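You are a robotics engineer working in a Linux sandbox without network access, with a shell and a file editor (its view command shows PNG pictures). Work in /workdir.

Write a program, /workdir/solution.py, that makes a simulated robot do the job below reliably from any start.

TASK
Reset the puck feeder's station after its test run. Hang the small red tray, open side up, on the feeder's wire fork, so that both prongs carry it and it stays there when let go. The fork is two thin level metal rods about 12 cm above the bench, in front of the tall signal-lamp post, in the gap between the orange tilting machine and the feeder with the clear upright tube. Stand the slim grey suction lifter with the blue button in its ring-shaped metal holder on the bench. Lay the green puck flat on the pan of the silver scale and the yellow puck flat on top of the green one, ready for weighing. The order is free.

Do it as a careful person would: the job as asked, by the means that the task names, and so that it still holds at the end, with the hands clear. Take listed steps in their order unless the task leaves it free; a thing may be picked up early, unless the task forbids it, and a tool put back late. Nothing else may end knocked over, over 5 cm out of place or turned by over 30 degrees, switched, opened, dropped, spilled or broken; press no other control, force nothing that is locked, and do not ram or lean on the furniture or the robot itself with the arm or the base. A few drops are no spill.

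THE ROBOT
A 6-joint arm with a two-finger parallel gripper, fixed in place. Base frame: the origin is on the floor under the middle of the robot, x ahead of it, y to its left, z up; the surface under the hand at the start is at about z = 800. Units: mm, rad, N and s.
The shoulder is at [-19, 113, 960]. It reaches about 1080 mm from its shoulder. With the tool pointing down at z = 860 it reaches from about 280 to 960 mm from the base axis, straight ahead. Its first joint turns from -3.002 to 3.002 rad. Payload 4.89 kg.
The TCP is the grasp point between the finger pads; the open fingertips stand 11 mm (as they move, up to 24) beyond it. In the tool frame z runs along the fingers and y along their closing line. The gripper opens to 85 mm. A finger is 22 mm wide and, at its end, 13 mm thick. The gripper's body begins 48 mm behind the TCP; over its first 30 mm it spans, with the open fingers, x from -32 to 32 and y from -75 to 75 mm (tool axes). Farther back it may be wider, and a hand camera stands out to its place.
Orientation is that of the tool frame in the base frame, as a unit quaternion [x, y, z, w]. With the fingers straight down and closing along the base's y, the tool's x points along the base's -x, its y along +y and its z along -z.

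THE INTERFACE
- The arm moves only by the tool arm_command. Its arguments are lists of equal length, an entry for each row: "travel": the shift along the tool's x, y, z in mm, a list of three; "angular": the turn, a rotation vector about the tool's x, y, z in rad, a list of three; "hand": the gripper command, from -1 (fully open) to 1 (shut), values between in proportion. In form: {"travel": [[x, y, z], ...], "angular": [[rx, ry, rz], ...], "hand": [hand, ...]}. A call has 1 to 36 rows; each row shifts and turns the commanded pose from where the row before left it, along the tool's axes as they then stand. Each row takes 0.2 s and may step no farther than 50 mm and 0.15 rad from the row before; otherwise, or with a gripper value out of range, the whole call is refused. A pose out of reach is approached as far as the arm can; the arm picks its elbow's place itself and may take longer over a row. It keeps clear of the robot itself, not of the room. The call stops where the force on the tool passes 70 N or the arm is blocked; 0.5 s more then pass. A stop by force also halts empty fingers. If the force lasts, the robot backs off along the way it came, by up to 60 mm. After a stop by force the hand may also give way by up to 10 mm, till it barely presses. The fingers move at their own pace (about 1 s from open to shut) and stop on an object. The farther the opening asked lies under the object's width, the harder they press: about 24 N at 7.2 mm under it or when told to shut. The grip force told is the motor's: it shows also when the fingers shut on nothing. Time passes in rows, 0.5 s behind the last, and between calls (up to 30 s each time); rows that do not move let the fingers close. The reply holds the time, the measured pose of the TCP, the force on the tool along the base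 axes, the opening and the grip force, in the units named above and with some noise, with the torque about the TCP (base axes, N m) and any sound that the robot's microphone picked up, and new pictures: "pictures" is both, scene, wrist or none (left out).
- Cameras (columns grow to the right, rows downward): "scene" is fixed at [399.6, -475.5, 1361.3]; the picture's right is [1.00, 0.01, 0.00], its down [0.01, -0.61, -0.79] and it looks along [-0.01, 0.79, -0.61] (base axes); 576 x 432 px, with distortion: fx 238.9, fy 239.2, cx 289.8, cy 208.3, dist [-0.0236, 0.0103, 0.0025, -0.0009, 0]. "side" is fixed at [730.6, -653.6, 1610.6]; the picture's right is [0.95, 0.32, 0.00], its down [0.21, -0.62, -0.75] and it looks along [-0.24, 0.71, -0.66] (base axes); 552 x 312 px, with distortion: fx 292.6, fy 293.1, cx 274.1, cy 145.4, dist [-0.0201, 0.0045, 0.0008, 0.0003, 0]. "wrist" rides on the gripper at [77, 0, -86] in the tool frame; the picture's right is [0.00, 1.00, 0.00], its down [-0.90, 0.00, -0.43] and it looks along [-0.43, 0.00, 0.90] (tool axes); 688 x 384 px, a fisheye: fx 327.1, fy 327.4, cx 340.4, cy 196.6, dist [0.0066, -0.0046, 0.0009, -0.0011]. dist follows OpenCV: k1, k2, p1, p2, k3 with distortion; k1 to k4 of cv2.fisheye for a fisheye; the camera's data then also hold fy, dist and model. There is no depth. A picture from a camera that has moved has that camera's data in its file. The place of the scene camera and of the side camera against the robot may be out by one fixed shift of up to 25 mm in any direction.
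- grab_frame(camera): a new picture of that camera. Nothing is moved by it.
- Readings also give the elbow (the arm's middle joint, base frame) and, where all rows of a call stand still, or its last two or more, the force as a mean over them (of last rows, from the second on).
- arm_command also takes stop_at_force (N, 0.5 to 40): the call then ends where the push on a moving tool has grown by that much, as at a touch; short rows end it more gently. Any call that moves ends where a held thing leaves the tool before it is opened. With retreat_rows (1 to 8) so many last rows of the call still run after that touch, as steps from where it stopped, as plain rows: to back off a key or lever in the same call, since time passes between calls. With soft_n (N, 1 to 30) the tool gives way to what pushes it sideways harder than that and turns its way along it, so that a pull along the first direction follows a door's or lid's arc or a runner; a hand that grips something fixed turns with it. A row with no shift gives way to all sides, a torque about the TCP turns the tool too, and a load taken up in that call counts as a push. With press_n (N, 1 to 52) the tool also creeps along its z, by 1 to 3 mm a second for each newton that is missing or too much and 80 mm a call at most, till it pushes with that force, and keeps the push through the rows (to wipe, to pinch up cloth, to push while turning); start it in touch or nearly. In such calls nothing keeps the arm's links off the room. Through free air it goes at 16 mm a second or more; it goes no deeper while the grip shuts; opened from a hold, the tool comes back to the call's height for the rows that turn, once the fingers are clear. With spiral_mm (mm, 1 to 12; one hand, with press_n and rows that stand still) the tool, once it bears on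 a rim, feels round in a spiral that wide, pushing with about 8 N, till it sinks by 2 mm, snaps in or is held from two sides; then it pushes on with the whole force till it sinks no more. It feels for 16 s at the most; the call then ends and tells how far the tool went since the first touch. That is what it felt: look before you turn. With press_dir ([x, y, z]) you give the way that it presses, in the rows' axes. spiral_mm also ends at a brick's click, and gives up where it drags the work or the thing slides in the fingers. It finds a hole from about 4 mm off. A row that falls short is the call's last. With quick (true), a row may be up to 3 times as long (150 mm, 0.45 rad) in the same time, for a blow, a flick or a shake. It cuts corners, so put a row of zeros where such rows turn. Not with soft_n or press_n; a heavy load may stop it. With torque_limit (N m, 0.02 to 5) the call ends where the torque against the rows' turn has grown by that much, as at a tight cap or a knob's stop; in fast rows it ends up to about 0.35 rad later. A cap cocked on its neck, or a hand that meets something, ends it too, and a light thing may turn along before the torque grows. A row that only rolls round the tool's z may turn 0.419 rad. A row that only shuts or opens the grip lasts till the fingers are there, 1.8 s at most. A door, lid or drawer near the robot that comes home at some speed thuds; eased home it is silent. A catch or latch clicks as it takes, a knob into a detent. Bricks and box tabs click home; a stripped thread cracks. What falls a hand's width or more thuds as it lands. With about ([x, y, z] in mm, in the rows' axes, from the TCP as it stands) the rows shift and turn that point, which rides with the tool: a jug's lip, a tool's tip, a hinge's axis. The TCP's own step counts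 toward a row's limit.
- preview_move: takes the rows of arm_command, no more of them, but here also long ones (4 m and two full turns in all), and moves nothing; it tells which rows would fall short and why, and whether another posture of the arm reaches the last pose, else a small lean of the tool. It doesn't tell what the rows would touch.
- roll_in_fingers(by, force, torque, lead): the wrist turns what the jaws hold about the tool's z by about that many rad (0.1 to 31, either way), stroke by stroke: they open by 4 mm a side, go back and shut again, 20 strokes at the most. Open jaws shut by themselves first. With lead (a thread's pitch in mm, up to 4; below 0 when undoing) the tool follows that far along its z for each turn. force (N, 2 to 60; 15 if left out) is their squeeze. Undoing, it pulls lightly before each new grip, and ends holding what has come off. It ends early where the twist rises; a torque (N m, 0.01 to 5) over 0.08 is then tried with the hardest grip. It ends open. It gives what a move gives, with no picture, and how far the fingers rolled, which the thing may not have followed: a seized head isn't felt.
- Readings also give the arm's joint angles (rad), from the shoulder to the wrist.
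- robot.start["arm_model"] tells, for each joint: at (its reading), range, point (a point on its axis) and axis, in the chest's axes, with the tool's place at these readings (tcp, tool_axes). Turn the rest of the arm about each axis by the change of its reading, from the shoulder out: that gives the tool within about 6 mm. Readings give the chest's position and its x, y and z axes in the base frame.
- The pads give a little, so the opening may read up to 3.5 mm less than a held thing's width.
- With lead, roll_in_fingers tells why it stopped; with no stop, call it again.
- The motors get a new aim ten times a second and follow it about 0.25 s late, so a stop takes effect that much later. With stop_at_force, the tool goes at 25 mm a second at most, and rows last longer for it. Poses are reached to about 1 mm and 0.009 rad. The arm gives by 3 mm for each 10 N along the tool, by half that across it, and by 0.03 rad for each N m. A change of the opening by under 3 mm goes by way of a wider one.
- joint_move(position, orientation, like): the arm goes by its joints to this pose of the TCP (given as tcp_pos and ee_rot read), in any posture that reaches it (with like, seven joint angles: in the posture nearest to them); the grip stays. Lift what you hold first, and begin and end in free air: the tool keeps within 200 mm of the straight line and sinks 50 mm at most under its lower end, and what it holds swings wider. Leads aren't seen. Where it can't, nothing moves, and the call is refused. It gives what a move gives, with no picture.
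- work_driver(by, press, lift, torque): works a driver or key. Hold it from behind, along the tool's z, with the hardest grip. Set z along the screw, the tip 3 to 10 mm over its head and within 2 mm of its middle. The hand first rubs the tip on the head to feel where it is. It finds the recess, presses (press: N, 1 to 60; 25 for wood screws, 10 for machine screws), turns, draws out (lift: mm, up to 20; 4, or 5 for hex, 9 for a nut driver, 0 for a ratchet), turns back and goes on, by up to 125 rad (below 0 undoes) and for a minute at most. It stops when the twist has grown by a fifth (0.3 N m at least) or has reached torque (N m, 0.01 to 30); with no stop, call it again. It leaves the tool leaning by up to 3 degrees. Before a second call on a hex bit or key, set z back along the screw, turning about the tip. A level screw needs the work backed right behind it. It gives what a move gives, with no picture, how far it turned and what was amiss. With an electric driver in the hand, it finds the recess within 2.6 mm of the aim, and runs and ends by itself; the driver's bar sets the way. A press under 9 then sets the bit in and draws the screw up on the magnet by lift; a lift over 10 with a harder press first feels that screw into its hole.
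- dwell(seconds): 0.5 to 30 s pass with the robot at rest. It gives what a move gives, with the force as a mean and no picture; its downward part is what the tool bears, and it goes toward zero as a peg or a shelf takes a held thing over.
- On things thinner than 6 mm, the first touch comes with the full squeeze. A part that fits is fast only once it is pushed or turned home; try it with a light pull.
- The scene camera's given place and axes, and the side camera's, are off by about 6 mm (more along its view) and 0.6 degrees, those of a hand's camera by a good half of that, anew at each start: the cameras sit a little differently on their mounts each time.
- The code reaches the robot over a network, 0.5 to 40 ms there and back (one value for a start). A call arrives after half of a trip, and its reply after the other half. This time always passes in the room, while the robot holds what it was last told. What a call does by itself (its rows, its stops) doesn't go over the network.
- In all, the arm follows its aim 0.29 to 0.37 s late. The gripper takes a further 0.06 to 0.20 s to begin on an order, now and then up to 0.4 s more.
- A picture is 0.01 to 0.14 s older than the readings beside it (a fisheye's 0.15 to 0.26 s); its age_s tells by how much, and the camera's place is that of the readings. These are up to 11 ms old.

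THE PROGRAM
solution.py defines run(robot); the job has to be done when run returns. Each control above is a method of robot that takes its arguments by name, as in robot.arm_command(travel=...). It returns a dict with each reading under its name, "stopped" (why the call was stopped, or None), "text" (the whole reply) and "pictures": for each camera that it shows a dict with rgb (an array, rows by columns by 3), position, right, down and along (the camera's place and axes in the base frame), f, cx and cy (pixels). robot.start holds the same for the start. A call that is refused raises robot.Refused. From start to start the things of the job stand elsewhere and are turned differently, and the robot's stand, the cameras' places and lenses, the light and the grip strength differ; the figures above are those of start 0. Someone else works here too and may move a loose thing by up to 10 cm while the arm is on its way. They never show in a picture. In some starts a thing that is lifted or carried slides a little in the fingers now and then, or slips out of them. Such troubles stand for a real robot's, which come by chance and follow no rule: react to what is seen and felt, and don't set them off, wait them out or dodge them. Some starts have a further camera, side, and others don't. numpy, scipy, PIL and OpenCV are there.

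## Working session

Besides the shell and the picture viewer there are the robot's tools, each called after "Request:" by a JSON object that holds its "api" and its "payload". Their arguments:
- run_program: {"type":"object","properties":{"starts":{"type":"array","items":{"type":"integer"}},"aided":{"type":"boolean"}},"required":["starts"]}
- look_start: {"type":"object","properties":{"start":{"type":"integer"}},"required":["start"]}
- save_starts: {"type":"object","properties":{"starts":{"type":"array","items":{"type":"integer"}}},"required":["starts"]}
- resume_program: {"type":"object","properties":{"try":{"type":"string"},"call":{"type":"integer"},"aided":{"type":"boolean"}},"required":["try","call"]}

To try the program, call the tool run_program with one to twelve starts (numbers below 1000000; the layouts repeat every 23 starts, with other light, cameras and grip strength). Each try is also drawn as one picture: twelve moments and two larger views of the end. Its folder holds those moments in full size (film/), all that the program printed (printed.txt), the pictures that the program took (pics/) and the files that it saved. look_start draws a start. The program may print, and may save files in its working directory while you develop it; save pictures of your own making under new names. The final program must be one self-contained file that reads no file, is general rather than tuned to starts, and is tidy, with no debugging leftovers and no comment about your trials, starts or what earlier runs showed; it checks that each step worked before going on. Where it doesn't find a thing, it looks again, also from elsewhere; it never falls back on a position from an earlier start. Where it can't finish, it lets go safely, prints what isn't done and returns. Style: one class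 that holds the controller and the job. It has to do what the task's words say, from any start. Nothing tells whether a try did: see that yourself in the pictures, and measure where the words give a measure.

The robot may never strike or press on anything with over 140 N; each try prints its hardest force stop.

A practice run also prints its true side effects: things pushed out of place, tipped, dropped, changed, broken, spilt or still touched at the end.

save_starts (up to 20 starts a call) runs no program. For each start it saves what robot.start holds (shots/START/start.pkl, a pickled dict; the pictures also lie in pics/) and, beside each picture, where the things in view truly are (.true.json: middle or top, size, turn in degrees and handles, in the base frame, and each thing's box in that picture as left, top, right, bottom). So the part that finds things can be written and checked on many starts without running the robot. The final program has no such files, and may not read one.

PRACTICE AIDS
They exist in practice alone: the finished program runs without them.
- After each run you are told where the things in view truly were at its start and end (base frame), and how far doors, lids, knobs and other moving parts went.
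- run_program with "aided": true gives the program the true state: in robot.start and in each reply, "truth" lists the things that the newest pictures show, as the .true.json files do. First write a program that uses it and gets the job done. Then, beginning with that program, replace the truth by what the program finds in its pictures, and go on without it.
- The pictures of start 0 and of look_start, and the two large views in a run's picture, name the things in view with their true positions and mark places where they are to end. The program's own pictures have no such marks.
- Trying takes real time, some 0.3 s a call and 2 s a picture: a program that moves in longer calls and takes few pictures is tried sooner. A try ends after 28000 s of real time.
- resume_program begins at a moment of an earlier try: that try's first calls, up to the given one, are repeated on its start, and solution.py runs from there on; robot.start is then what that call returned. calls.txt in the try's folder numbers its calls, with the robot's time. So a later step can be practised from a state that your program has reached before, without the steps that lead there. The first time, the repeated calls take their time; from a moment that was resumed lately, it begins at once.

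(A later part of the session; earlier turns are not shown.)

Request:
{"api": "run_program", "payload": {"starts": [195,196,197,198,199,200,201,202,203,204,205,206], "aided": false}}

```text
start 195: the program ran to its end; ended at 312 s after 260 calls; force stops 0; side effects: none; picture: runs/040_start195/film.png
truly, at the start (base frame, mm): catch tray middle [485.0, -93.0, 817.0], turned 6.0 degrees; tray fork under the feeder outlet top [611.0, 405.0, 925.0], turned 0.0 degrees; suction lifter middle [669.0, -143.0, 864.0], turned -120.0 degrees; lifter holder top [735.0, -370.0, 842.0], turned 0.0 degrees; puck middle [748.0, -125.0, 810.0], turned -41.0 degrees; bench scale pan top [345.0, -377.0, 818.0], turned 0.0 degrees; puck middle [832.0, -22.0, 810.0], turned -156.0 degrees; orange cradle middle [474.0, 269.0, 1057.0], turned to 41.0 degrees (shut -45.0, open 45.0); pusher middle [797.0, 405.0, 1055.0], slid to 0.0 (shut 0.0, open 78.0); lifter button middle [669.0, -143.0, 931.0], slid to -0.0 (shut 0.0, open 2.0); box middle [930.0, 123.0, 1016.0], turned 1.0 degrees; box middle [932.0, 125.0, 996.0], turned 1.0 degrees; box middle [962.0, 123.0, 1016.0], turned 0.0 degrees; box middle [963.0, 125.0, 996.0], turned 1.0 degrees
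truly, at the end (base frame, mm): catch tray middle [610.0, 401.0, 942.0], turned 2.0 degrees; tray fork under the feeder outlet top [611.0, 405.0, 925.0], turned 0.0 degrees; suction lifter middle [736.0, -369.0, 872.0], turned -121.0 degrees; lifter holder top [735.0, -370.0, 842.0], turned 0.0 degrees; puck middle [344.0, -377.0, 828.0], turned -39.0 degrees; bench scale pan top [345.0, -377.0, 818.0], turned 0.0 degrees; puck middle [344.0, -375.0, 848.0], turned -157.0 degrees; lifter button middle [736.0, -369.0, 939.0], slid to -0.0 (shut 0.0, open 2.0); orange cradle middle [474.0, 269.0, 1057.0], turned to 41.0 degrees (shut -45.0, open 45.0); box middle [966.0, -80.0, 996.0], turned 1.0 degrees
truly, parts that move: orange cradle turns from -45 (shut) to 45 (open) degrees: 41 at the start, 41 to 41 on the way, 41 at the end; pusher slides from 0 (shut) to 78 (open) mm: 0 at the start, 0 to 0 on the way, 0 at the end; lifter button slides from 0 (shut) to 2 (open) mm: -0 at the start, -0 to -0 on the way, -0 at the end; pendant feed key slides from 0 (shut) to 2 (open) mm: -0 at the start, -0 to -0 on the way, -0 at the end; scan key slides from 0 (shut) to 2 (open) mm: -0 at the start, -0 to -0 on the way, -0 at the end; mode switch turns from -35 (shut) to 35 (open) degrees: 35 at the start, 35 to 35 on the way, 35 at the end; clear key slides from 0 (shut) to 2 (open) mm: -0 at the start, -0 to -0 on the way, -0 at the end; bench scale tare button slides from 0 (shut) to 2 (open) mm: -0 at the start, -0 to -0 on the way, -0 at the end
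done

start 196: the program ran to its end; ended at 323 s after 286 calls; force stops 0; side effects: none; picture: runs/040_start196/film.png
truly, at the start (base frame, mm): catch tray middle [302.0, 585.0, 817.0], turned 95.0 degrees; tray fork under the feeder outlet top [4.0, 860.0, 925.0], turned 45.0 degrees; suction lifter middle [474.0, 478.0, 864.0], turned -63.0 degrees; lifter holder top [640.0, 400.0, 842.0], turned 45.0 degrees; puck middle [432.0, 528.0, 810.0], turned -150.0 degrees; bench scale pan top [359.0, 129.0, 818.0], turned 45.0 degrees; puck middle [598.0, 562.0, 810.0], turned 4.0 degrees; orange cradle middle [3.0, 667.0, 1057.0], turned to 41.0 degrees (shut -45.0, open 45.0); lifter button middle [474.0, 478.0, 931.0], slid to -0.0 (shut 0.0, open 2.0)
truly, at the end (base frame, mm): catch tray middle [8.0, 857.0, 942.0], turned 49.0 degrees; tray fork under the feeder outlet top [4.0, 860.0, 925.0], turned 45.0 degrees; suction lifter middle [640.0, 398.0, 872.0], turned -64.0 degrees; lifter holder top [640.0, 400.0, 842.0], turned 45.0 degrees; puck middle [359.0, 128.0, 828.0], turned -152.0 degrees; bench scale pan top [359.0, 129.0, 818.0], turned 45.0 degrees; puck middle [357.0, 129.0, 848.0], turned 4.0 degrees; lifter button middle [640.0, 398.0, 939.0], slid to -0.0 (shut 0.0, open 2.0); orange cradle middle [3.0, 667.0, 1057.0], turned to 41.0 degrees (shut -45.0, open 45.0); box middle [598.0, 768.0, 996.0], turned 46.0 degrees; square block middle [530.0, 290.0, 814.0], turned 42.0 degrees; square block middle [488.0, 247.0, 814.0], turned 56.0 degrees; square block middle [573.0, 332.0, 814.0], turned 51.0 degrees
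truly, parts that move: orange cradle turns from -45 (shut) to 45 (open) degrees: 41 at the start, 41 to 41 on the way, 41 at the end; lifter button slides from 0 (shut) to 2 (open) mm: -0 at the start, -0 to -0 on the way, -0 at the end; pendant feed key slides from 0 (shut) to 2 (open) mm: -0 at the start, -0 to -0 on the way, -0 at the end; scan key slides from 0 (shut) to 2 (open) mm: -0 at the start, -0 to -0 on the way, -0 at the end; mode switch turns from -35 (shut) to 35 (open) degrees: 35 at the start, 35 to 35 on the way, 35 at the end; clear key slides from 0 (shut) to 2 (open) mm: -0 at the start, -0 to -0 on the way, -0 at the end; bench scale tare button slides from 0 (shut) to 2 (open) mm: -0 at the start, -0 to -0 on the way, -0 at the end; pusher slides from 0 (shut) to 78 (open) mm: 0 at the start, 0 to 0 on the way, 0 at the end
trouble: the fingers missed the green puck
done

start 197: the program ran to its end; ended at 337 s after 272 calls; force stops 0; side effects: none; picture: runs/040_start197/film.png
truly, at the start (base frame, mm): catch tray middle [456.0, -193.0, 817.0], turned -121.0 degrees; tray fork under the feeder outlet top [931.0, -145.0, 925.0], turned -45.0 degrees; suction lifter middle [659.0, -673.0, 864.0], turned 159.0 degrees; lifter holder top [471.0, -781.0, 842.0], turned -45.0 degrees; puck middle [784.0, -554.0, 810.0], turned 118.0 degrees; bench scale pan top [330.0, -370.0, 818.0], turned -45.0 degrees; puck middle [691.0, -580.0, 810.0], turned 49.0 degrees; bench scale tare button middle [295.0, -483.0, 819.0], slid to -0.0 (shut 0.0, open 2.0)
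truly, at the end (base frame, mm): catch tray middle [927.0, -148.0, 942.0], turned -43.0 degrees; tray fork under the feeder outlet top [931.0, -145.0, 925.0], turned -45.0 degrees; suction lifter middle [471.0, -782.0, 872.0], turned 159.0 degrees; lifter holder top [471.0, -781.0, 842.0], turned -45.0 degrees; puck middle [329.0, -370.0, 828.0], turned 118.0 degrees; bench scale pan top [330.0, -370.0, 818.0], turned -45.0 degrees; puck middle [330.0, -370.0, 848.0], turned 50.0 degrees; square block middle [490.0, -542.0, 814.0], turned -48.0 degrees; square block middle [448.0, -500.0, 814.0], turned -34.0 degrees; square block middle [533.0, -585.0, 814.0], turned -39.0 degrees; lifter button middle [471.0, -782.0, 939.0], slid to -0.0 (shut 0.0, open 2.0); square block middle [446.0, -586.0, 814.0], turned -53.0 degrees; block tray middle [469.0, -563.0, 808.0], turned -46.0 degrees; square block middle [404.0, -544.0, 814.0], turned -40.0 degrees; square block middle [489.0, -628.0, 814.0], turned -43.0 degrees; orange cradle middle [738.0, -145.0, 1057.0], turned to 41.0 degrees (shut -45.0, open 45.0)
truly, parts that move: bench scale tare button slides from 0 (shut) to 2 (open) mm: -0 at the start, -0 to -0 on the way, -0 at the end; orange cradle turns from -45 (shut) to 45 (open) degrees: 41 at the start, 41 to 41 on the way, 41 at the end; lifter button slides from 0 (shut) to 2 (open) mm: -0 at the start, -0 to -0 on the way, -0 at the end; pendant feed key slides from 0 (shut) to 2 (open) mm: -0 at the start, -0 to -0 on the way, -0 at the end; scan key slides from 0 (shut) to 2 (open) mm: -0 at the start, -0 to -0 on the way, -0 at the end; clear key slides from 0 (shut) to 2 (open) mm: -0 at the start, -0 to -0 on the way, -0 at the end; mode switch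 turns from -35 (shut) to 35 (open) degrees: 35 at the start, 35 to 35 on the way, 35 at the end; pusher slides from 0 (shut) to 78 (open) mm: 0 at the start, 0 to 0 on the way, 0 at the end
done

start 198: the program ran to its end; ended at 313 s after 259 calls; force stops 0; side effects: none; picture: runs/040_start198/film.png
truly, at the start (base frame, mm): catch tray middle [566.0, -430.0, 817.0], turned -119.0 degrees; tray fork under the feeder outlet top [860.0, -75.0, 925.0], turned -45.0 degrees; suction lifter middle [542.0, -644.0, 864.0], turned 163.0 degrees; lifter holder top [400.0, -711.0, 842.0], turned -45.0 degrees; puck middle [795.0, -331.0, 810.0], turned -120.0 degrees; bench scale pan top [268.0, -291.0, 818.0], turned -45.0 degrees; puck middle [813.0, -447.0, 810.0], turned 25.0 degrees; bench scale tare button middle [233.0, -403.0, 819.0], slid to -0.0 (shut 0.0, open 2.0); bench scale middle [255.0, -303.0, 809.0], turned -45.0 degrees; square block middle [342.0, -464.0, 814.0], turned -40.0 degrees; square block middle [386.0, -420.0, 814.0], turned -34.0 degrees; square block middle [385.0, -506.0, 814.0], turned -53.0 degrees; square block middle [429.0, -462.0, 814.0], turned -48.0 degrees; block tray middle [407.0, -484.0, 808.0], turned -46.0 degrees; square block middle [427.0, -549.0, 814.0], turned -43.0 degrees; square block middle [471.0, -505.0, 814.0], turned -39.0 degrees
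truly, at the end (base frame, mm): catch tray middle [859.0, -76.0, 942.0], turned -43.0 degrees; tray fork under the feeder outlet top [860.0, -75.0, 925.0], turned -45.0 degrees; suction lifter middle [400.0, -711.0, 872.0], turned 163.0 degrees; lifter holder top [400.0, -711.0, 842.0], turned -45.0 degrees; puck middle [265.0, -292.0, 828.0], turned -120.0 degrees; bench scale pan top [268.0, -291.0, 818.0], turned -45.0 degrees; puck middle [265.0, -292.0, 848.0], turned 69.0 degrees; square block middle [429.0, -462.0, 814.0], turned -48.0 degrees; square block middle [386.0, -420.0, 814.0], turned -34.0 degrees; square block middle [471.0, -505.0, 814.0], turned -39.0 degrees; square block middle [385.0, -506.0, 814.0], turned -53.0 degrees; lifter button middle [400.0, -711.0, 939.0], slid to -0.0 (shut 0.0, open 2.0); block tray middle [407.0, -484.0, 808.0], turned -46.0 degrees; square block middle [342.0, -464.0, 814.0], turned -40.0 degrees; square block middle [427.0, -549.0, 814.0], turned -43.0 degrees; orange cradle middle [667.0, -74.0, 1057.0], turned to 41.0 degrees (shut -45.0, open 45.0)
truly, parts that move: bench scale tare button slides from 0 (shut) to 2 (open) mm: -0 at the start, -0 to -0 on the way, -0 at the end; orange cradle turns from -45 (shut) to 45 (open) degrees: 41 at the start, 41 to 41 on the way, 41 at the end; lifter button slides from 0 (shut) to 2 (open) mm: -0 at the start, -0 to -0 on the way, -0 at the end; pendant feed key slides from 0 (shut) to 2 (open) mm: -0 at the start, -0 to -0 on the way, -0 at the end; scan key slides from 0 (shut) to 2 (open) mm: -0 at the start, -0 to -0 on the way, -0 at the end; mode switch turns from -35 (shut) to 35 (open) degrees: 35 at the start, 35 to 35 on the way, 35 at the end; clear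 key slides from 0 (shut) to 2 (open) mm: -0 at the start, -0 to -0 on the way, -0 at the end; stop button cap turns from 0 (shut) to 50 (open) degrees: -0 at the start, -0 to -0 on the way, -0 at the end
trouble: the fingers missed the tray
done

start 199: the program ran to its end; ended at 300 s after 249 calls; force stops 0; side effects: none; picture: runs/040_start199/film.png
truly, at the start (base frame, mm): catch tray middle [605.0, 155.0, 817.0], turned 88.0 degrees; tray fork under the feeder outlet top [611.0, 655.0, 925.0], turned 0.0 degrees; suction lifter middle [827.0, 24.0, 864.0], turned -114.0 degrees; lifter holder top [735.0, -120.0, 842.0], turned 0.0 degrees; puck middle [848.0, 172.0, 810.0], turned 19.0 degrees; bench scale pan top [345.0, -62.0, 818.0], turned 0.0 degrees; puck middle [779.0, 259.0, 810.0], turned 124.0 degrees; orange cradle middle [474.0, 519.0, 1057.0], turned to 41.0 degrees (shut -45.0, open 45.0); lifter button middle [827.0, 24.0, 931.0], slid to -0.0 (shut 0.0, open 2.0); box middle [966.0, 170.0, 996.0], turned 1.0 degrees; box middle [930.0, 373.0, 1016.0], turned 1.0 degrees; square block middle [580.0, -70.0, 814.0], turned -3.0 degrees; square block middle [520.0, -70.0, 814.0], turned 11.0 degrees; square block middle [640.0, -70.0, 814.0], turned 6.0 degrees; box middle [932.0, 375.0, 996.0], turned 1.0 degrees
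truly, at the end (base frame, mm): catch tray middle [614.0, 652.0, 942.0], turned -178.0 degrees; tray fork under the feeder outlet top [611.0, 655.0, 925.0], turned 0.0 degrees; suction lifter middle [736.0, -120.0, 872.0], turned -114.0 degrees; lifter holder top [735.0, -120.0, 842.0], turned 0.0 degrees; puck middle [344.0, -62.0, 828.0], turned 78.0 degrees; bench scale pan top [345.0, -62.0, 818.0], turned 0.0 degrees; puck middle [345.0, -63.0, 848.0], turned 109.0 degrees; lifter button middle [736.0, -120.0, 939.0], slid to -0.0 (shut 0.0, open 2.0); orange cradle middle [474.0, 519.0, 1057.0], turned to 41.0 degrees (shut -45.0, open 45.0); square block middle [580.0, -70.0, 814.0], turned -3.0 degrees; square block middle [520.0, -70.0, 814.0], turned 11.0 degrees; square block middle [640.0, -70.0, 814.0], turned 6.0 degrees; box middle [966.0, 170.0, 996.0], turned 1.0 degrees; block tray middle [580.0, -100.0, 808.0], turned -1.0 degrees
truly, parts that move: orange cradle turns from -45 (shut) to 45 (open) degrees: 41 at the start, 41 to 41 on the way, 41 at the end; lifter button slides from 0 (shut) to 2 (open) mm: -0 at the start, -0 to -0 on the way, -0 at the end; pendant feed key slides from 0 (shut) to 2 (open) mm: -0 at the start, -0 to -0 on the way, -0 at the end; scan key slides from 0 (shut) to 2 (open) mm: -0 at the start, -0 to -0 on the way, -0 at the end; mode switch turns from -35 (shut) to 35 (open) degrees: 35 at the start, 35 to 35 on the way, 35 at the end; clear key slides from 0 (shut) to 2 (open) mm: -0 at the start, -0 to -0 on the way, -0 at the end; bench scale tare button slides from 0 (shut) to 2 (open) mm: -0 at the start, -0 to -0 on the way, -0 at the end; pusher slides from 0 (shut) to 78 (open) mm: 0 at the start, 0 to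 0 on the way, 0 at the end
done

start 200: the program ran to its end; ended at 348 s after 311 calls; force stops 0; side effects: none; picture: runs/040_start200/film.png
truly, at the start (base frame, mm): catch tray middle [628.0, 82.0, 817.0], turned 29.0 degrees; tray fork under the feeder outlet top [661.0, 555.0, 925.0], turned 0.0 degrees; suction lifter middle [777.0, 162.0, 864.0], turned 6.0 degrees; lifter holder top [785.0, -220.0, 842.0], turned 0.0 degrees; puck middle [903.0, 120.0, 810.0], turned -128.0 degrees; bench scale pan top [357.0, -122.0, 818.0], turned 0.0 degrees; puck middle [824.0, -8.0, 810.0], turned -59.0 degrees; square block middle [532.0, -192.0, 814.0], turned 5.0 degrees; bench scale tare button middle [412.0, -226.0, 819.0], slid to -0.0 (shut 0.0, open 2.0); square block middle [592.0, -192.0, 814.0], turned -8.0 degrees; square block middle [532.0, -130.0, 814.0], turned 11.0 degrees; square block middle [592.0, -130.0, 814.0], turned -3.0 degrees; block tray middle [592.0, -160.0, 808.0], turned -1.0 degrees; square block middle [652.0, -192.0, 814.0], turned 2.0 degrees; square block middle [652.0, -130.0, 814.0], turned 6.0 degrees; bench scale middle [357.0, -140.0, 809.0], turned 0.0 degrees
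truly, at the end (base frame, mm): catch tray middle [659.0, 552.0, 942.0], turned 4.0 degrees; tray fork under the feeder outlet top [661.0, 555.0, 925.0], turned 0.0 degrees; suction lifter middle [786.0, -218.0, 872.0], turned 6.0 degrees; lifter holder top [785.0, -220.0, 842.0], turned 0.0 degrees; puck middle [357.0, -122.0, 828.0], turned -98.0 degrees; bench scale pan top [357.0, -122.0, 818.0], turned 0.0 degrees; puck middle [356.0, -119.0, 848.0], turned -74.0 degrees; lifter button middle [786.0, -218.0, 939.0], slid to -0.0 (shut 0.0, open 2.0); square block middle [652.0, -130.0, 814.0], turned 6.0 degrees; square block middle [592.0, -130.0, 814.0], turned -3.0 degrees; square block middle [532.0, -130.0, 814.0], turned 11.0 degrees; orange cradle middle [524.0, 419.0, 1057.0], turned to 41.0 degrees (shut -45.0, open 45.0); block tray middle [592.0, -160.0, 808.0], turned -1.0 degrees; square block middle [652.0, -192.0, 814.0], turned 2.0 degrees; square block middle [592.0, -192.0, 814.0], turned -8.0 degrees; box middle [1016.0, 70.0, 996.0], turned 1.0 degrees
truly, parts that move: bench scale tare button slides from 0 (shut) to 2 (open) mm: -0 at the start, -0 to -0 on the way, -0 at the end; orange cradle turns from -45 (shut) to 45 (open) degrees: 41 at the start, 41 to 41 on the way, 41 at the end; lifter button slides from 0 (shut) to 2 (open) mm: -0 at the start, -0 to -0 on the way, -0 at the end; mode switch turns from -35 (shut) to 35 (open) degrees: 35 at the start, 35 to 35 on the way, 35 at the end; pendant feed key slides from 0 (shut) to 2 (open) mm: -0 at the start, -0 to -0 on the way, -0 at the end; scan key slides from 0 (shut) to 2 (open) mm: -0 at the start, -0 to -0 on the way, -0 at the end; clear key slides from 0 (shut) to 2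 (open) mm: -0 at the start, -0 to -0 on the way, -0 at the end; pusher slides from 0 (shut) to 78 (open) mm: 0 at the start, 0 to 0 on the way, 0 at the end
trouble: the tray slipped out of the fingers
trouble: the tray slipped out of the fingers
done

start 201: the program ran to its end; ended at 398 s after 329 calls; force stops 0; side effects: none; picture: runs/040_start201/film.png
truly, at the start (base frame, mm): catch tray middle [236.0, 712.0, 817.0], turned -90.0 degrees; tray fork under the feeder outlet top [4.0, 860.0, 925.0], turned 45.0 degrees; suction lifter middle [390.0, 662.0, 864.0], turned 155.0 degrees; lifter holder top [640.0, 399.0, 842.0], turned 45.0 degrees; puck middle [448.0, 728.0, 810.0], turned 1.0 degrees; bench scale pan top [254.0, 234.0, 818.0], turned 45.0 degrees; puck middle [334.0, 856.0, 810.0], turned -140.0 degrees; lifter button middle [390.0, 662.0, 931.0], slid to -0.0 (shut 0.0, open 2.0); square block middle [426.0, 394.0, 814.0], turned 42.0 degrees; square block middle [383.0, 352.0, 814.0], turned 56.0 degrees; square block middle [468.0, 437.0, 814.0], turned 51.0 degrees; block tray middle [447.0, 373.0, 808.0], turned 44.0 degrees; square block middle [470.0, 351.0, 814.0], turned 37.0 degrees; square block middle [427.0, 308.0, 814.0], turned 50.0 degrees; square block middle [512.0, 393.0, 814.0], turned 47.0 degrees; orange cradle middle [4.0, 667.0, 1057.0], turned to 41.0 degrees (shut -45.0, open 45.0)
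truly, at the end (base frame, mm): catch tray middle [6.0, 858.0, 942.0], turned -131.0 degrees; tray fork under the feeder outlet top [4.0, 860.0, 925.0], turned 45.0 degrees; suction lifter middle [642.0, 399.0, 872.0], turned 154.0 degrees; lifter holder top [640.0, 399.0, 842.0], turned 45.0 degrees; puck middle [251.0, 234.0, 828.0], turned -44.0 degrees; bench scale pan top [254.0, 234.0, 818.0], turned 45.0 degrees; puck middle [251.0, 235.0, 848.0], turned -143.0 degrees; square block middle [426.0, 394.0, 814.0], turned 42.0 degrees; square block middle [383.0, 352.0, 814.0], turned 56.0 degrees; square block middle [468.0, 437.0, 814.0], turned 51.0 degrees; lifter button middle [642.0, 399.0, 939.0], slid to -0.0 (shut 0.0, open 2.0); block tray middle [447.0, 373.0, 808.0], turned 44.0 degrees; square block middle [470.0, 351.0, 814.0], turned 37.0 degrees; square block middle [427.0, 308.0, 814.0], turned 50.0 degrees; square block middle [512.0, 393.0, 814.0], turned 47.0 degrees; orange cradle middle [4.0, 667.0, 1057.0], turned to 41.0 degrees (shut -45.0, open 45.0)
truly, parts that move: lifter button slides from 0 (shut) to 2 (open) mm: -0 at the start, -0 to -0 on the way, -0 at the end; orange cradle turns from -45 (shut) to 45 (open) degrees: 41 at the start, 41 to 41 on the way, 41 at the end; bench scale tare button slides from 0 (shut) to 2 (open) mm: -0 at the start, -0 to -0 on the way, -0 at the end; mode switch turns from -35 (shut) to 35 (open) degrees: 35 at the start, 35 to 35 on the way, 35 at the end; pendant feed key slides from 0 (shut) to 2 (open) mm: -0 at the start, -0 to -0 on the way, -0 at the end; scan key slides from 0 (shut) to 2 (open) mm: -0 at the start, -0 to -0 on the way, -0 at the end; clear key slides from 0 (shut) to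 2 (open) mm: -0 at the start, -0 to -0 on the way, -0 at the end; pusher slides from 0 (shut) to 78 (open) mm: 0 at the start, 0 to 0 on the way, 0 at the end
trouble: the fingers missed the yellow puck
done

start 202: the program ran to its end; ended at 299 s after 251 calls; force stops 0; side effects: none; picture: runs/040_start202/film.png
truly, at the start (base frame, mm): catch tray middle [679.0, 110.0, 817.0], turned -8.0 degrees; tray fork under the feeder outlet top [611.0, 605.0, 925.0], turned 0.0 degrees; suction lifter middle [675.0, -80.0, 864.0], turned 170.0 degrees; lifter holder top [735.0, -170.0, 842.0], turned 0.0 degrees; puck middle [845.0, 5.0, 810.0], turned -58.0 degrees; bench scale pan top [345.0, -149.0, 818.0], turned 0.0 degrees; puck middle [674.0, 229.0, 810.0], turned 127.0 degrees; orange cradle middle [474.0, 469.0, 1057.0], turned to 41.0 degrees (shut -45.0, open 45.0); lifter button middle [675.0, -80.0, 931.0], slid to -0.0 (shut 0.0, open 2.0)
truly, at the end (base frame, mm): catch tray middle [609.0, 600.0, 942.0], turned 4.0 degrees; tray fork under the feeder outlet top [611.0, 605.0, 925.0], turned 0.0 degrees; suction lifter middle [736.0, -169.0, 872.0], turned 169.0 degrees; lifter holder top [735.0, -170.0, 842.0], turned 0.0 degrees; puck middle [346.0, -150.0, 828.0], turned -58.0 degrees; bench scale pan top [345.0, -149.0, 818.0], turned 0.0 degrees; puck middle [345.0, -150.0, 848.0], turned 127.0 degrees; lifter button middle [736.0, -169.0, 939.0], slid to -0.0 (shut 0.0, open 2.0); orange cradle middle [474.0, 469.0, 1057.0], turned to 41.0 degrees (shut -45.0, open 45.0); box middle [966.0, 120.0, 996.0], turned 1.0 degrees; square block middle [580.0, -157.0, 814.0], turned -3.0 degrees; square block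 middle [520.0, -157.0, 814.0], turned 11.0 degrees; square block middle [640.0, -157.0, 814.0], turned 6.0 degrees
truly, parts that move: orange cradle turns from -45 (shut) to 45 (open) degrees: 41 at the start, 41 to 41 on the way, 41 at the end; lifter button slides from 0 (shut) to 2 (open) mm: -0 at the start, -0 to -0 on the way, -0 at the end; pendant feed key slides from 0 (shut) to 2 (open) mm: -0 at the start, -0 to -0 on the way, -0 at the end; scan key slides from 0 (shut) to 2 (open) mm: -0 at the start, -0 to -0 on the way, -0 at the end; mode switch turns from -35 (shut) to 35 (open) degrees: 35 at the start, 35 to 35 on the way, 35 at the end; clear key slides from 0 (shut) to 2 (open) mm: -0 at the start, -0 to -0 on the way, -0 at the end; bench scale tare button slides from 0 (shut) to 2 (open) mm: -0 at the start, -0 to -0 on the way, -0 at the end; pusher slides from 0 (shut) to 78 (open) mm: 0 at the start, 0 to 0 on the way, 0 at the end
done

start 203: the program ran to its end; ended at 291 s after 240 calls; force stops 0; side effects: none; picture: runs/040_start203/film.png
truly, at the start (base frame, mm): catch tray middle [413.0, 472.0, 817.0], turned -23.0 degrees; tray fork under the feeder outlet top [75.0, 789.0, 925.0], turned 45.0 degrees; suction lifter middle [564.0, 643.0, 864.0], turned -70.0 degrees; lifter holder top [711.0, 329.0, 842.0], turned 45.0 degrees; puck middle [621.0, 580.0, 810.0], turned 154.0 degrees; bench scale pan top [320.0, 168.0, 818.0], turned 45.0 degrees; puck middle [344.0, 664.0, 810.0], turned 110.0 degrees; bench scale tare button middle [432.0, 134.0, 819.0], slid to -0.0 (shut 0.0, open 2.0); square block middle [493.0, 243.0, 814.0], turned 50.0 degrees; square block middle [449.0, 286.0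, 814.0], turned 56.0 degrees; bench scale middle [332.0, 156.0, 809.0], turned 45.0 degrees; square block middle [535.0, 285.0, 814.0], turned 37.0 degrees; square block middle [491.0, 329.0, 814.0], turned 42.0 degrees
truly, at the end (base frame, mm): catch tray middle [77.0, 787.0, 942.0], turned 47.0 degrees; tray fork under the feeder outlet top [75.0, 789.0, 925.0], turned 45.0 degrees; suction lifter middle [711.0, 329.0, 872.0], turned -72.0 degrees; lifter holder top [711.0, 329.0, 842.0], turned 45.0 degrees; puck middle [318.0, 167.0, 828.0], turned 169.0 degrees; bench scale pan top [320.0, 168.0, 818.0], turned 45.0 degrees; puck middle [318.0, 167.0, 848.0], turned 111.0 degrees; square block middle [491.0, 329.0, 814.0], turned 42.0 degrees; square block middle [449.0, 286.0, 814.0], turned 56.0 degrees; square block middle [534.0, 371.0, 814.0], turned 51.0 degrees; lifter button middle [711.0, 329.0, 939.0], slid to -0.0 (shut 0.0, open 2.0); block tray middle [513.0, 308.0, 808.0], turned 44.0 degrees; square block middle [535.0, 285.0, 814.0], turned 37.0 degrees; square block middle [493.0, 243.0, 814.0], turned 50.0 degrees; square block middle [578.0, 327.0, 814.0], turned 47.0 degrees; orange cradle middle [74.0, 596.0, 1057.0], turned to 41.0 degrees (shut -45.0, open 45.0)
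truly, parts that move: bench scale tare button slides from 0 (shut) to 2 (open) mm: -0 at the start, -0 to -0 on the way, -0 at the end; orange cradle turns from -45 (shut) to 45 (open) degrees: 41 at the start, 41 to 41 on the way, 41 at the end; lifter button slides from 0 (shut) to 2 (open) mm: -0 at the start, -0 to -0 on the way, -0 at the end; pendant feed key slides from 0 (shut) to 2 (open) mm: -0 at the start, -0 to -0 on the way, -0 at the end; scan key slides from 0 (shut) to 2 (open) mm: -0 at the start, -0 to -0 on the way, -0 at the end; mode switch turns from -35 (shut) to 35 (open) degrees: 35 at the start, 35 to 35 on the way, 35 at the end; clear key slides from 0 (shut) to 2 (open) mm: -0 at the start, -0 to -0 on the way, -0 at the end; pusher slides from 0 (shut) to 78 (open) mm: 0 at the start, 0 to 0 on the way, 0 at the end
done

start 204: the program ran to its end; ended at 290 s after 247 calls; force stops 0; side effects: none; picture: runs/040_start204/film.png
truly, at the start (base frame, mm): catch tray middle [627.0, 78.0, 817.0], turned 121.0 degrees; tray fork under the feeder outlet top [661.0, 555.0, 925.0], turned 0.0 degrees; suction lifter middle [763.0, 60.0, 864.0], turned -121.0 degrees; lifter holder top [785.0, -220.0, 842.0], turned 0.0 degrees; puck middle [786.0, 227.0, 810.0], turned 105.0 degrees; bench scale pan top [395.0, -212.0, 818.0], turned 0.0 degrees; puck middle [763.0, -51.0, 810.0], turned -11.0 degrees; lifter button middle [763.0, 60.0, 931.0], slid to -0.0 (shut 0.0, open 2.0); orange cradle middle [524.0, 419.0, 1057.0], turned to 41.0 degrees (shut -45.0, open 45.0)
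truly, at the end (base frame, mm): catch tray middle [660.0, 552.0, 942.0], turned -177.0 degrees; tray fork under the feeder outlet top [661.0, 555.0, 925.0], turned 0.0 degrees; suction lifter middle [785.0, -219.0, 872.0], turned -127.0 degrees; lifter holder top [785.0, -220.0, 842.0], turned 0.0 degrees; puck middle [396.0, -211.0, 828.0], turned 100.0 degrees; bench scale pan top [395.0, -212.0, 818.0], turned 0.0 degrees; puck middle [396.0, -211.0, 848.0], turned -11.0 degrees; lifter button middle [785.0, -219.0, 939.0], slid to -0.0 (shut 0.0, open 2.0); orange cradle middle [524.0, 419.0, 1057.0], turned to 41.0 degrees (shut -45.0, open 45.0); box middle [1016.0, 70.0, 996.0], turned 1.0 degrees; square block middle [630.0, -220.0, 814.0], turned -3.0 degrees; square block middle [570.0, -220.0, 814.0], turned 11.0 degrees; square block middle [690.0, -220.0, 814.0], turned 6.0 degrees
truly, parts that move: lifter button slides from 0 (shut) to 2 (open) mm: -0 at the start, -0 to -0 on the way, -0 at the end; orange cradle turns from -45 (shut) to 45 (open) degrees: 41 at the start, 41 to 41 on the way, 41 at the end; pendant feed key slides from 0 (shut) to 2 (open) mm: -0 at the start, -0 to -0 on the way, -0 at the end; scan key slides from 0 (shut) to 2 (open) mm: -0 at the start, -0 to -0 on the way, -0 at the end; mode switch turns from -35 (shut) to 35 (open) degrees: 35 at the start, 35 to 35 on the way, 35 at the end; clear key slides from 0 (shut) to 2 (open) mm: -0 at the start, -0 to -0 on the way, -0 at the end; bench scale tare button slides from 0 (shut) to 2 (open) mm: -0 at the start, -0 to -0 on the way, -0 at the end; pusher slides from 0 (shut) to 78 (open) mm: 0 at the start, 0 to 0 on the way, 0 at the end
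done

start 205: the program ran to its end; ended at 402 s after 333 calls; force stops 0; side effects: none; picture: runs/040_start205/film.png
truly, at the start (base frame, mm): catch tray middle [668.0, 241.0, 817.0], turned -67.0 degrees; tray fork under the feeder outlet top [611.0, 705.0, 925.0], turned 0.0 degrees; suction lifter middle [789.0, 380.0, 864.0], turned -21.0 degrees; lifter holder top [735.0, -70.0, 842.0], turned 0.0 degrees; puck middle [678.0, 389.0, 810.0], turned 2.0 degrees; bench scale pan top [345.0, 94.0, 818.0], turned 0.0 degrees; puck middle [843.0, 228.0, 810.0], turned 134.0 degrees; orange cradle middle [474.0, 569.0, 1057.0], turned to 41.0 degrees (shut -45.0, open 45.0)
truly, at the end (base frame, mm): catch tray middle [614.0, 699.0, 942.0], turned 2.0 degrees; tray fork under the feeder outlet top [611.0, 705.0, 925.0], turned 0.0 degrees; suction lifter middle [735.0, -70.0, 872.0], turned -25.0 degrees; lifter holder top [735.0, -70.0, 842.0], turned 0.0 degrees; puck middle [343.0, 94.0, 828.0], turned 22.0 degrees; bench scale pan top [345.0, 94.0, 818.0], turned 0.0 degrees; puck middle [343.0, 95.0, 848.0], turned 74.0 degrees; square block middle [580.0, 86.0, 814.0], turned -3.0 degrees; square block middle [520.0, 86.0, 814.0], turned 11.0 degrees; square block middle [640.0, 86.0, 814.0], turned 6.0 degrees; lifter button middle [735.0, -70.0, 939.0], slid to -0.0 (shut 0.0, open 2.0); block tray middle [580.0, 56.0, 808.0], turned -1.0 degrees; square block middle [580.0, 24.0, 814.0], turned -8.0 degrees; square block middle [520.0, 24.0, 814.0], turned 5.0 degrees; square block middle [640.0, 24.0, 814.0], turned 2.0 degrees; orange cradle middle [474.0, 569.0, 1057.0], turned to 41.0 degrees (shut -45.0, open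 45.0)
truly, parts that move: orange cradle turns from -45 (shut) to 45 (open) degrees: 41 at the start, 41 to 41 on the way, 41 at the end; bench scale tare button slides from 0 (shut) to 2 (open) mm: -0 at the start, -0 to -0 on the way, -0 at the end; lifter button slides from 0 (shut) to 2 (open) mm: -0 at the start, -0 to -0 on the way, -0 at the end; pendant feed key slides from 0 (shut) to 2 (open) mm: -0 at the start, -0 to -0 on the way, -0 at the end; scan key slides from 0 (shut) to 2 (open) mm: -0 at the start, -0 to -0 on the way, -0 at the end; mode switch turns from -35 (shut) to 35 (open) degrees: 35 at the start, 35 to 35 on the way, 35 at the end; clear key slides from 0 (shut) to 2 (open) mm: -0 at the start, -0 to -0 on the way, -0 at the end; stop button cap turns from 0 (shut) to 50 (open) degrees: -0 at the start, -0 to -0 on the way, -0 at the end
trouble: the tray slipped out of the fingers
trouble: the tray slipped out of the fingers
trouble: the green puck slipped out of the fingers
done

start 206: the program ran to its end; ended at 288 s after 252 calls; force stops 0; side effects: none; picture: runs/040_start206/film.png
truly, at the start (base frame, mm): catch tray middle [430.0, 0.0, 817.0], turned 18.0 degrees; tray fork under the feeder outlet top [611.0, 505.0, 925.0], turned 0.0 degrees; suction lifter middle [793.0, -73.0, 864.0], turned -73.0 degrees; lifter holder top [735.0, -270.0, 842.0], turned 0.0 degrees; puck middle [655.0, 8.0, 810.0], turned 123.0 degrees; bench scale pan top [345.0, -203.0, 818.0], turned 0.0 degrees; puck middle [697.0, 168.0, 810.0], turned 37.0 degrees; orange cradle middle [474.0, 369.0, 1057.0], turned to 41.0 degrees (shut -45.0, open 45.0); pusher middle [797.0, 505.0, 1055.0], slid to 0.0 (shut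 0.0, open 78.0)
truly, at the end (base frame, mm): catch tray middle [611.0, 504.0, 942.0], turned 2.0 degrees; tray fork under the feeder outlet top [611.0, 505.0, 925.0], turned 0.0 degrees; suction lifter middle [736.0, -270.0, 872.0], turned -69.0 degrees; lifter holder top [735.0, -270.0, 842.0], turned 0.0 degrees; puck middle [346.0, -205.0, 828.0], turned 126.0 degrees; bench scale pan top [345.0, -203.0, 818.0], turned 0.0 degrees; puck middle [345.0, -204.0, 848.0], turned 36.0 degrees; lifter button middle [736.0, -270.0, 939.0], slid to -0.0 (shut 0.0, open 2.0); orange cradle middle [474.0, 369.0, 1057.0], turned to 41.0 degrees (shut -45.0, open 45.0); square block middle [580.0, -211.0, 814.0], turned -3.0 degrees; square block middle [520.0, -211.0, 814.0], turned 11.0 degrees; square block middle [640.0, -211.0, 814.0], turned 6.0 degrees; box middle [966.0, 20.0, 996.0], turned 1.0 degrees; block tray middle [580.0, -241.0, 808.0], turned -1.0 degrees; square block middle [580.0, -273.0, 814.0], turned -8.0 degrees
truly, parts that move: orange cradle turns from -45 (shut) to 45 (open) degrees: 41 at the start, 41 to 41 on the way, 41 at the end; pusher slides from 0 (shut) to 78 (open) mm: 0 at the start, 0 to 0 on the way, 0 at the end; lifter button slides from 0 (shut) to 2 (open) mm: -0 at the start, -0 to -0 on the way, -0 at the end; pendant feed key slides from 0 (shut) to 2 (open) mm: -0 at the start, -0 to -0 on the way, -0 at the end; scan key slides from 0 (shut) to 2 (open) mm: -0 at the start, -0 to -0 on the way, -0 at the end; mode switch turns from -35 (shut) to 35 (open) degrees: 35 at the start, 35 to 35 on the way, 35 at the end; clear key slides from 0 (shut) to 2 (open) mm: -0 at the start, -0 to -0 on the way, -0 at the end; bench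 scale tare button slides from 0 (shut) to 2 (open) mm: -0 at the start, -0 to -0 on the way, -0 at the end
done
```

```bash
cd /workdir && md5sum solution.py runs/0{38,39,40}_start*/solution.py | awk '{print $1}' | sort | uniq -c
grep -h trouble runs/0{38,39,40}_start*/printed.txt | sort | uniq -c
echo "tries with slips:"; grep -l slipped runs/0{38,39,40}_start*/printed.txt | wc -l
echo "tries with misses:"; grep -l missed runs/0{38,39,40}_start*/printed.txt | wc -l
grep -h "done" runs/0{38,39,40}_start*/printed.txt | sort | uniq -c
python3 - <<'E'
from PIL import Image, ImageDraw
import glob
runs=sorted(glob.glob('runs/038_start*')+glob.glob('runs/039_start*')+glob.glob('runs/040_start*'))
w,h=220,165
m=Image.new('RGB',(6*w,6*h))
for k,r in enumerate(runs):
    fs=sorted(glob.glob(r+'/pics/*_wrist.png'),key=lambda f:int(f.split('/')[-1].split('_')[0]))
    i=Image.open(fs[-4]).convert('RGB'); W,H=i.size
    i=i.crop((W//2-200,0,W//2+200,300)).resize((w,h))
    ImageDraw.Draw(i).text((3,3),r[-3:],fill=(255,255,0))
    m.paste(i,((k%6)*w,(k//6)*h))
m.save('/tmp/forks.png')
E
```

```text
     37 44186ee830d15638c12c4a3a9168980b
      1 trouble: the fingers missed the green puck
      4 trouble: the fingers missed the tray
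      1 trouble: the fingers missed the yellow puck
      4 trouble: the green puck slipped out of the fingers
      6 trouble: the tray slipped out of the fingers
      2 trouble: the yellow puck slipped out of the fingers
tries with slips:
8
tries with misses:
6
     36 done
```

View /tmp/forks.png

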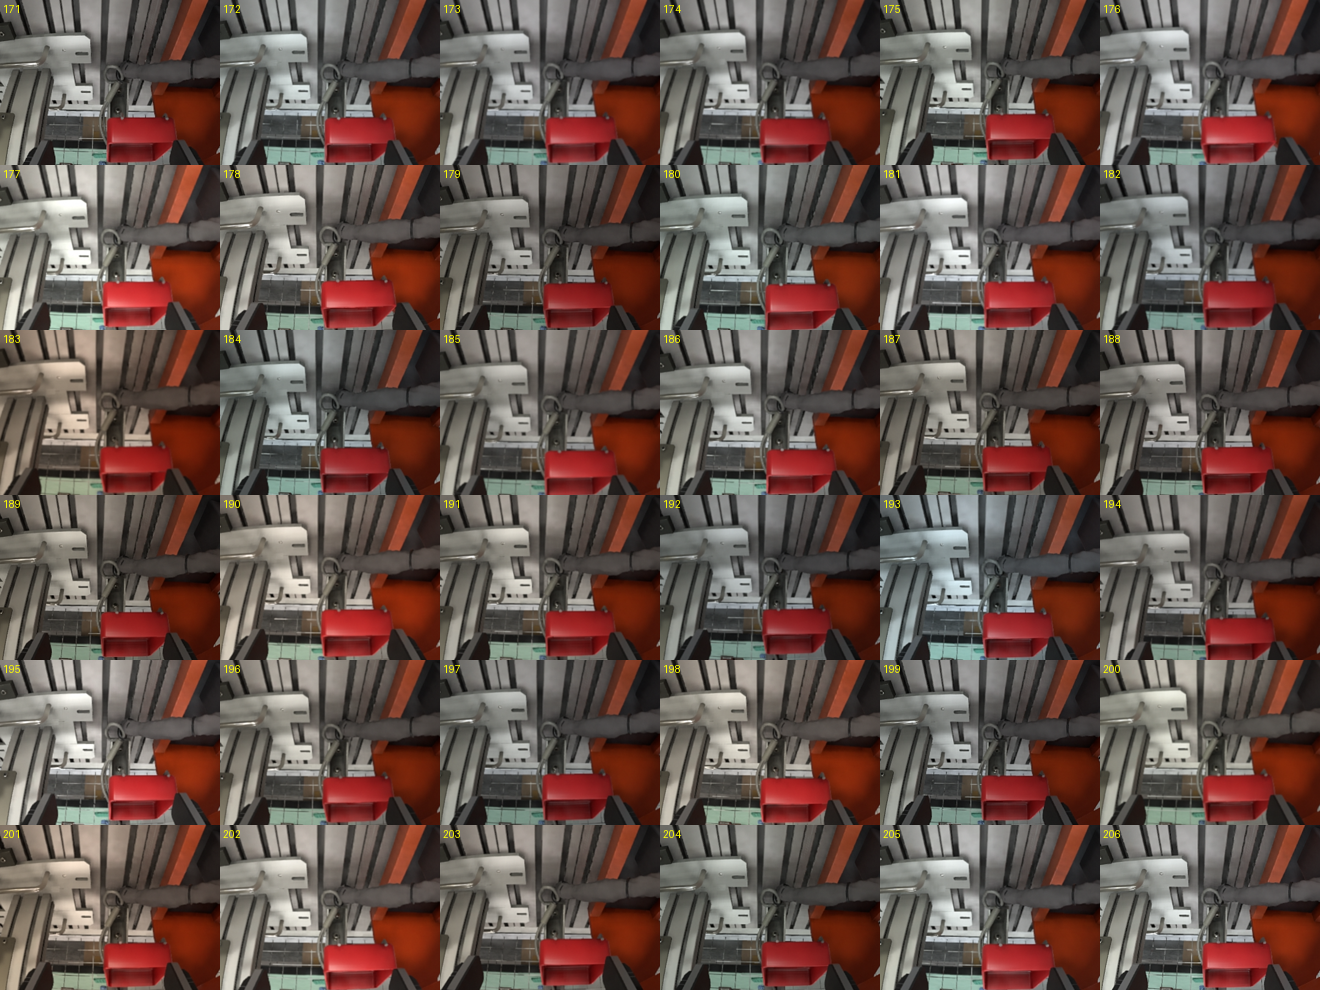

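```bash
cd /workdir && cmp solution.py runs/040_start206/solution.py && echo same-as-tried && grep -c "^class " solution.py && ! grep -nE "truth|pickle|open\(|imwrite|imread|np\.(load|save)|sleep" solution.py && mkdir -p /tmp/alone && cp solution.py /tmp/alone/ && cd /tmp/alone && python3 -c "import solution; print(callable(solution.run))"
```

```text
same-as-tried
1
True
```

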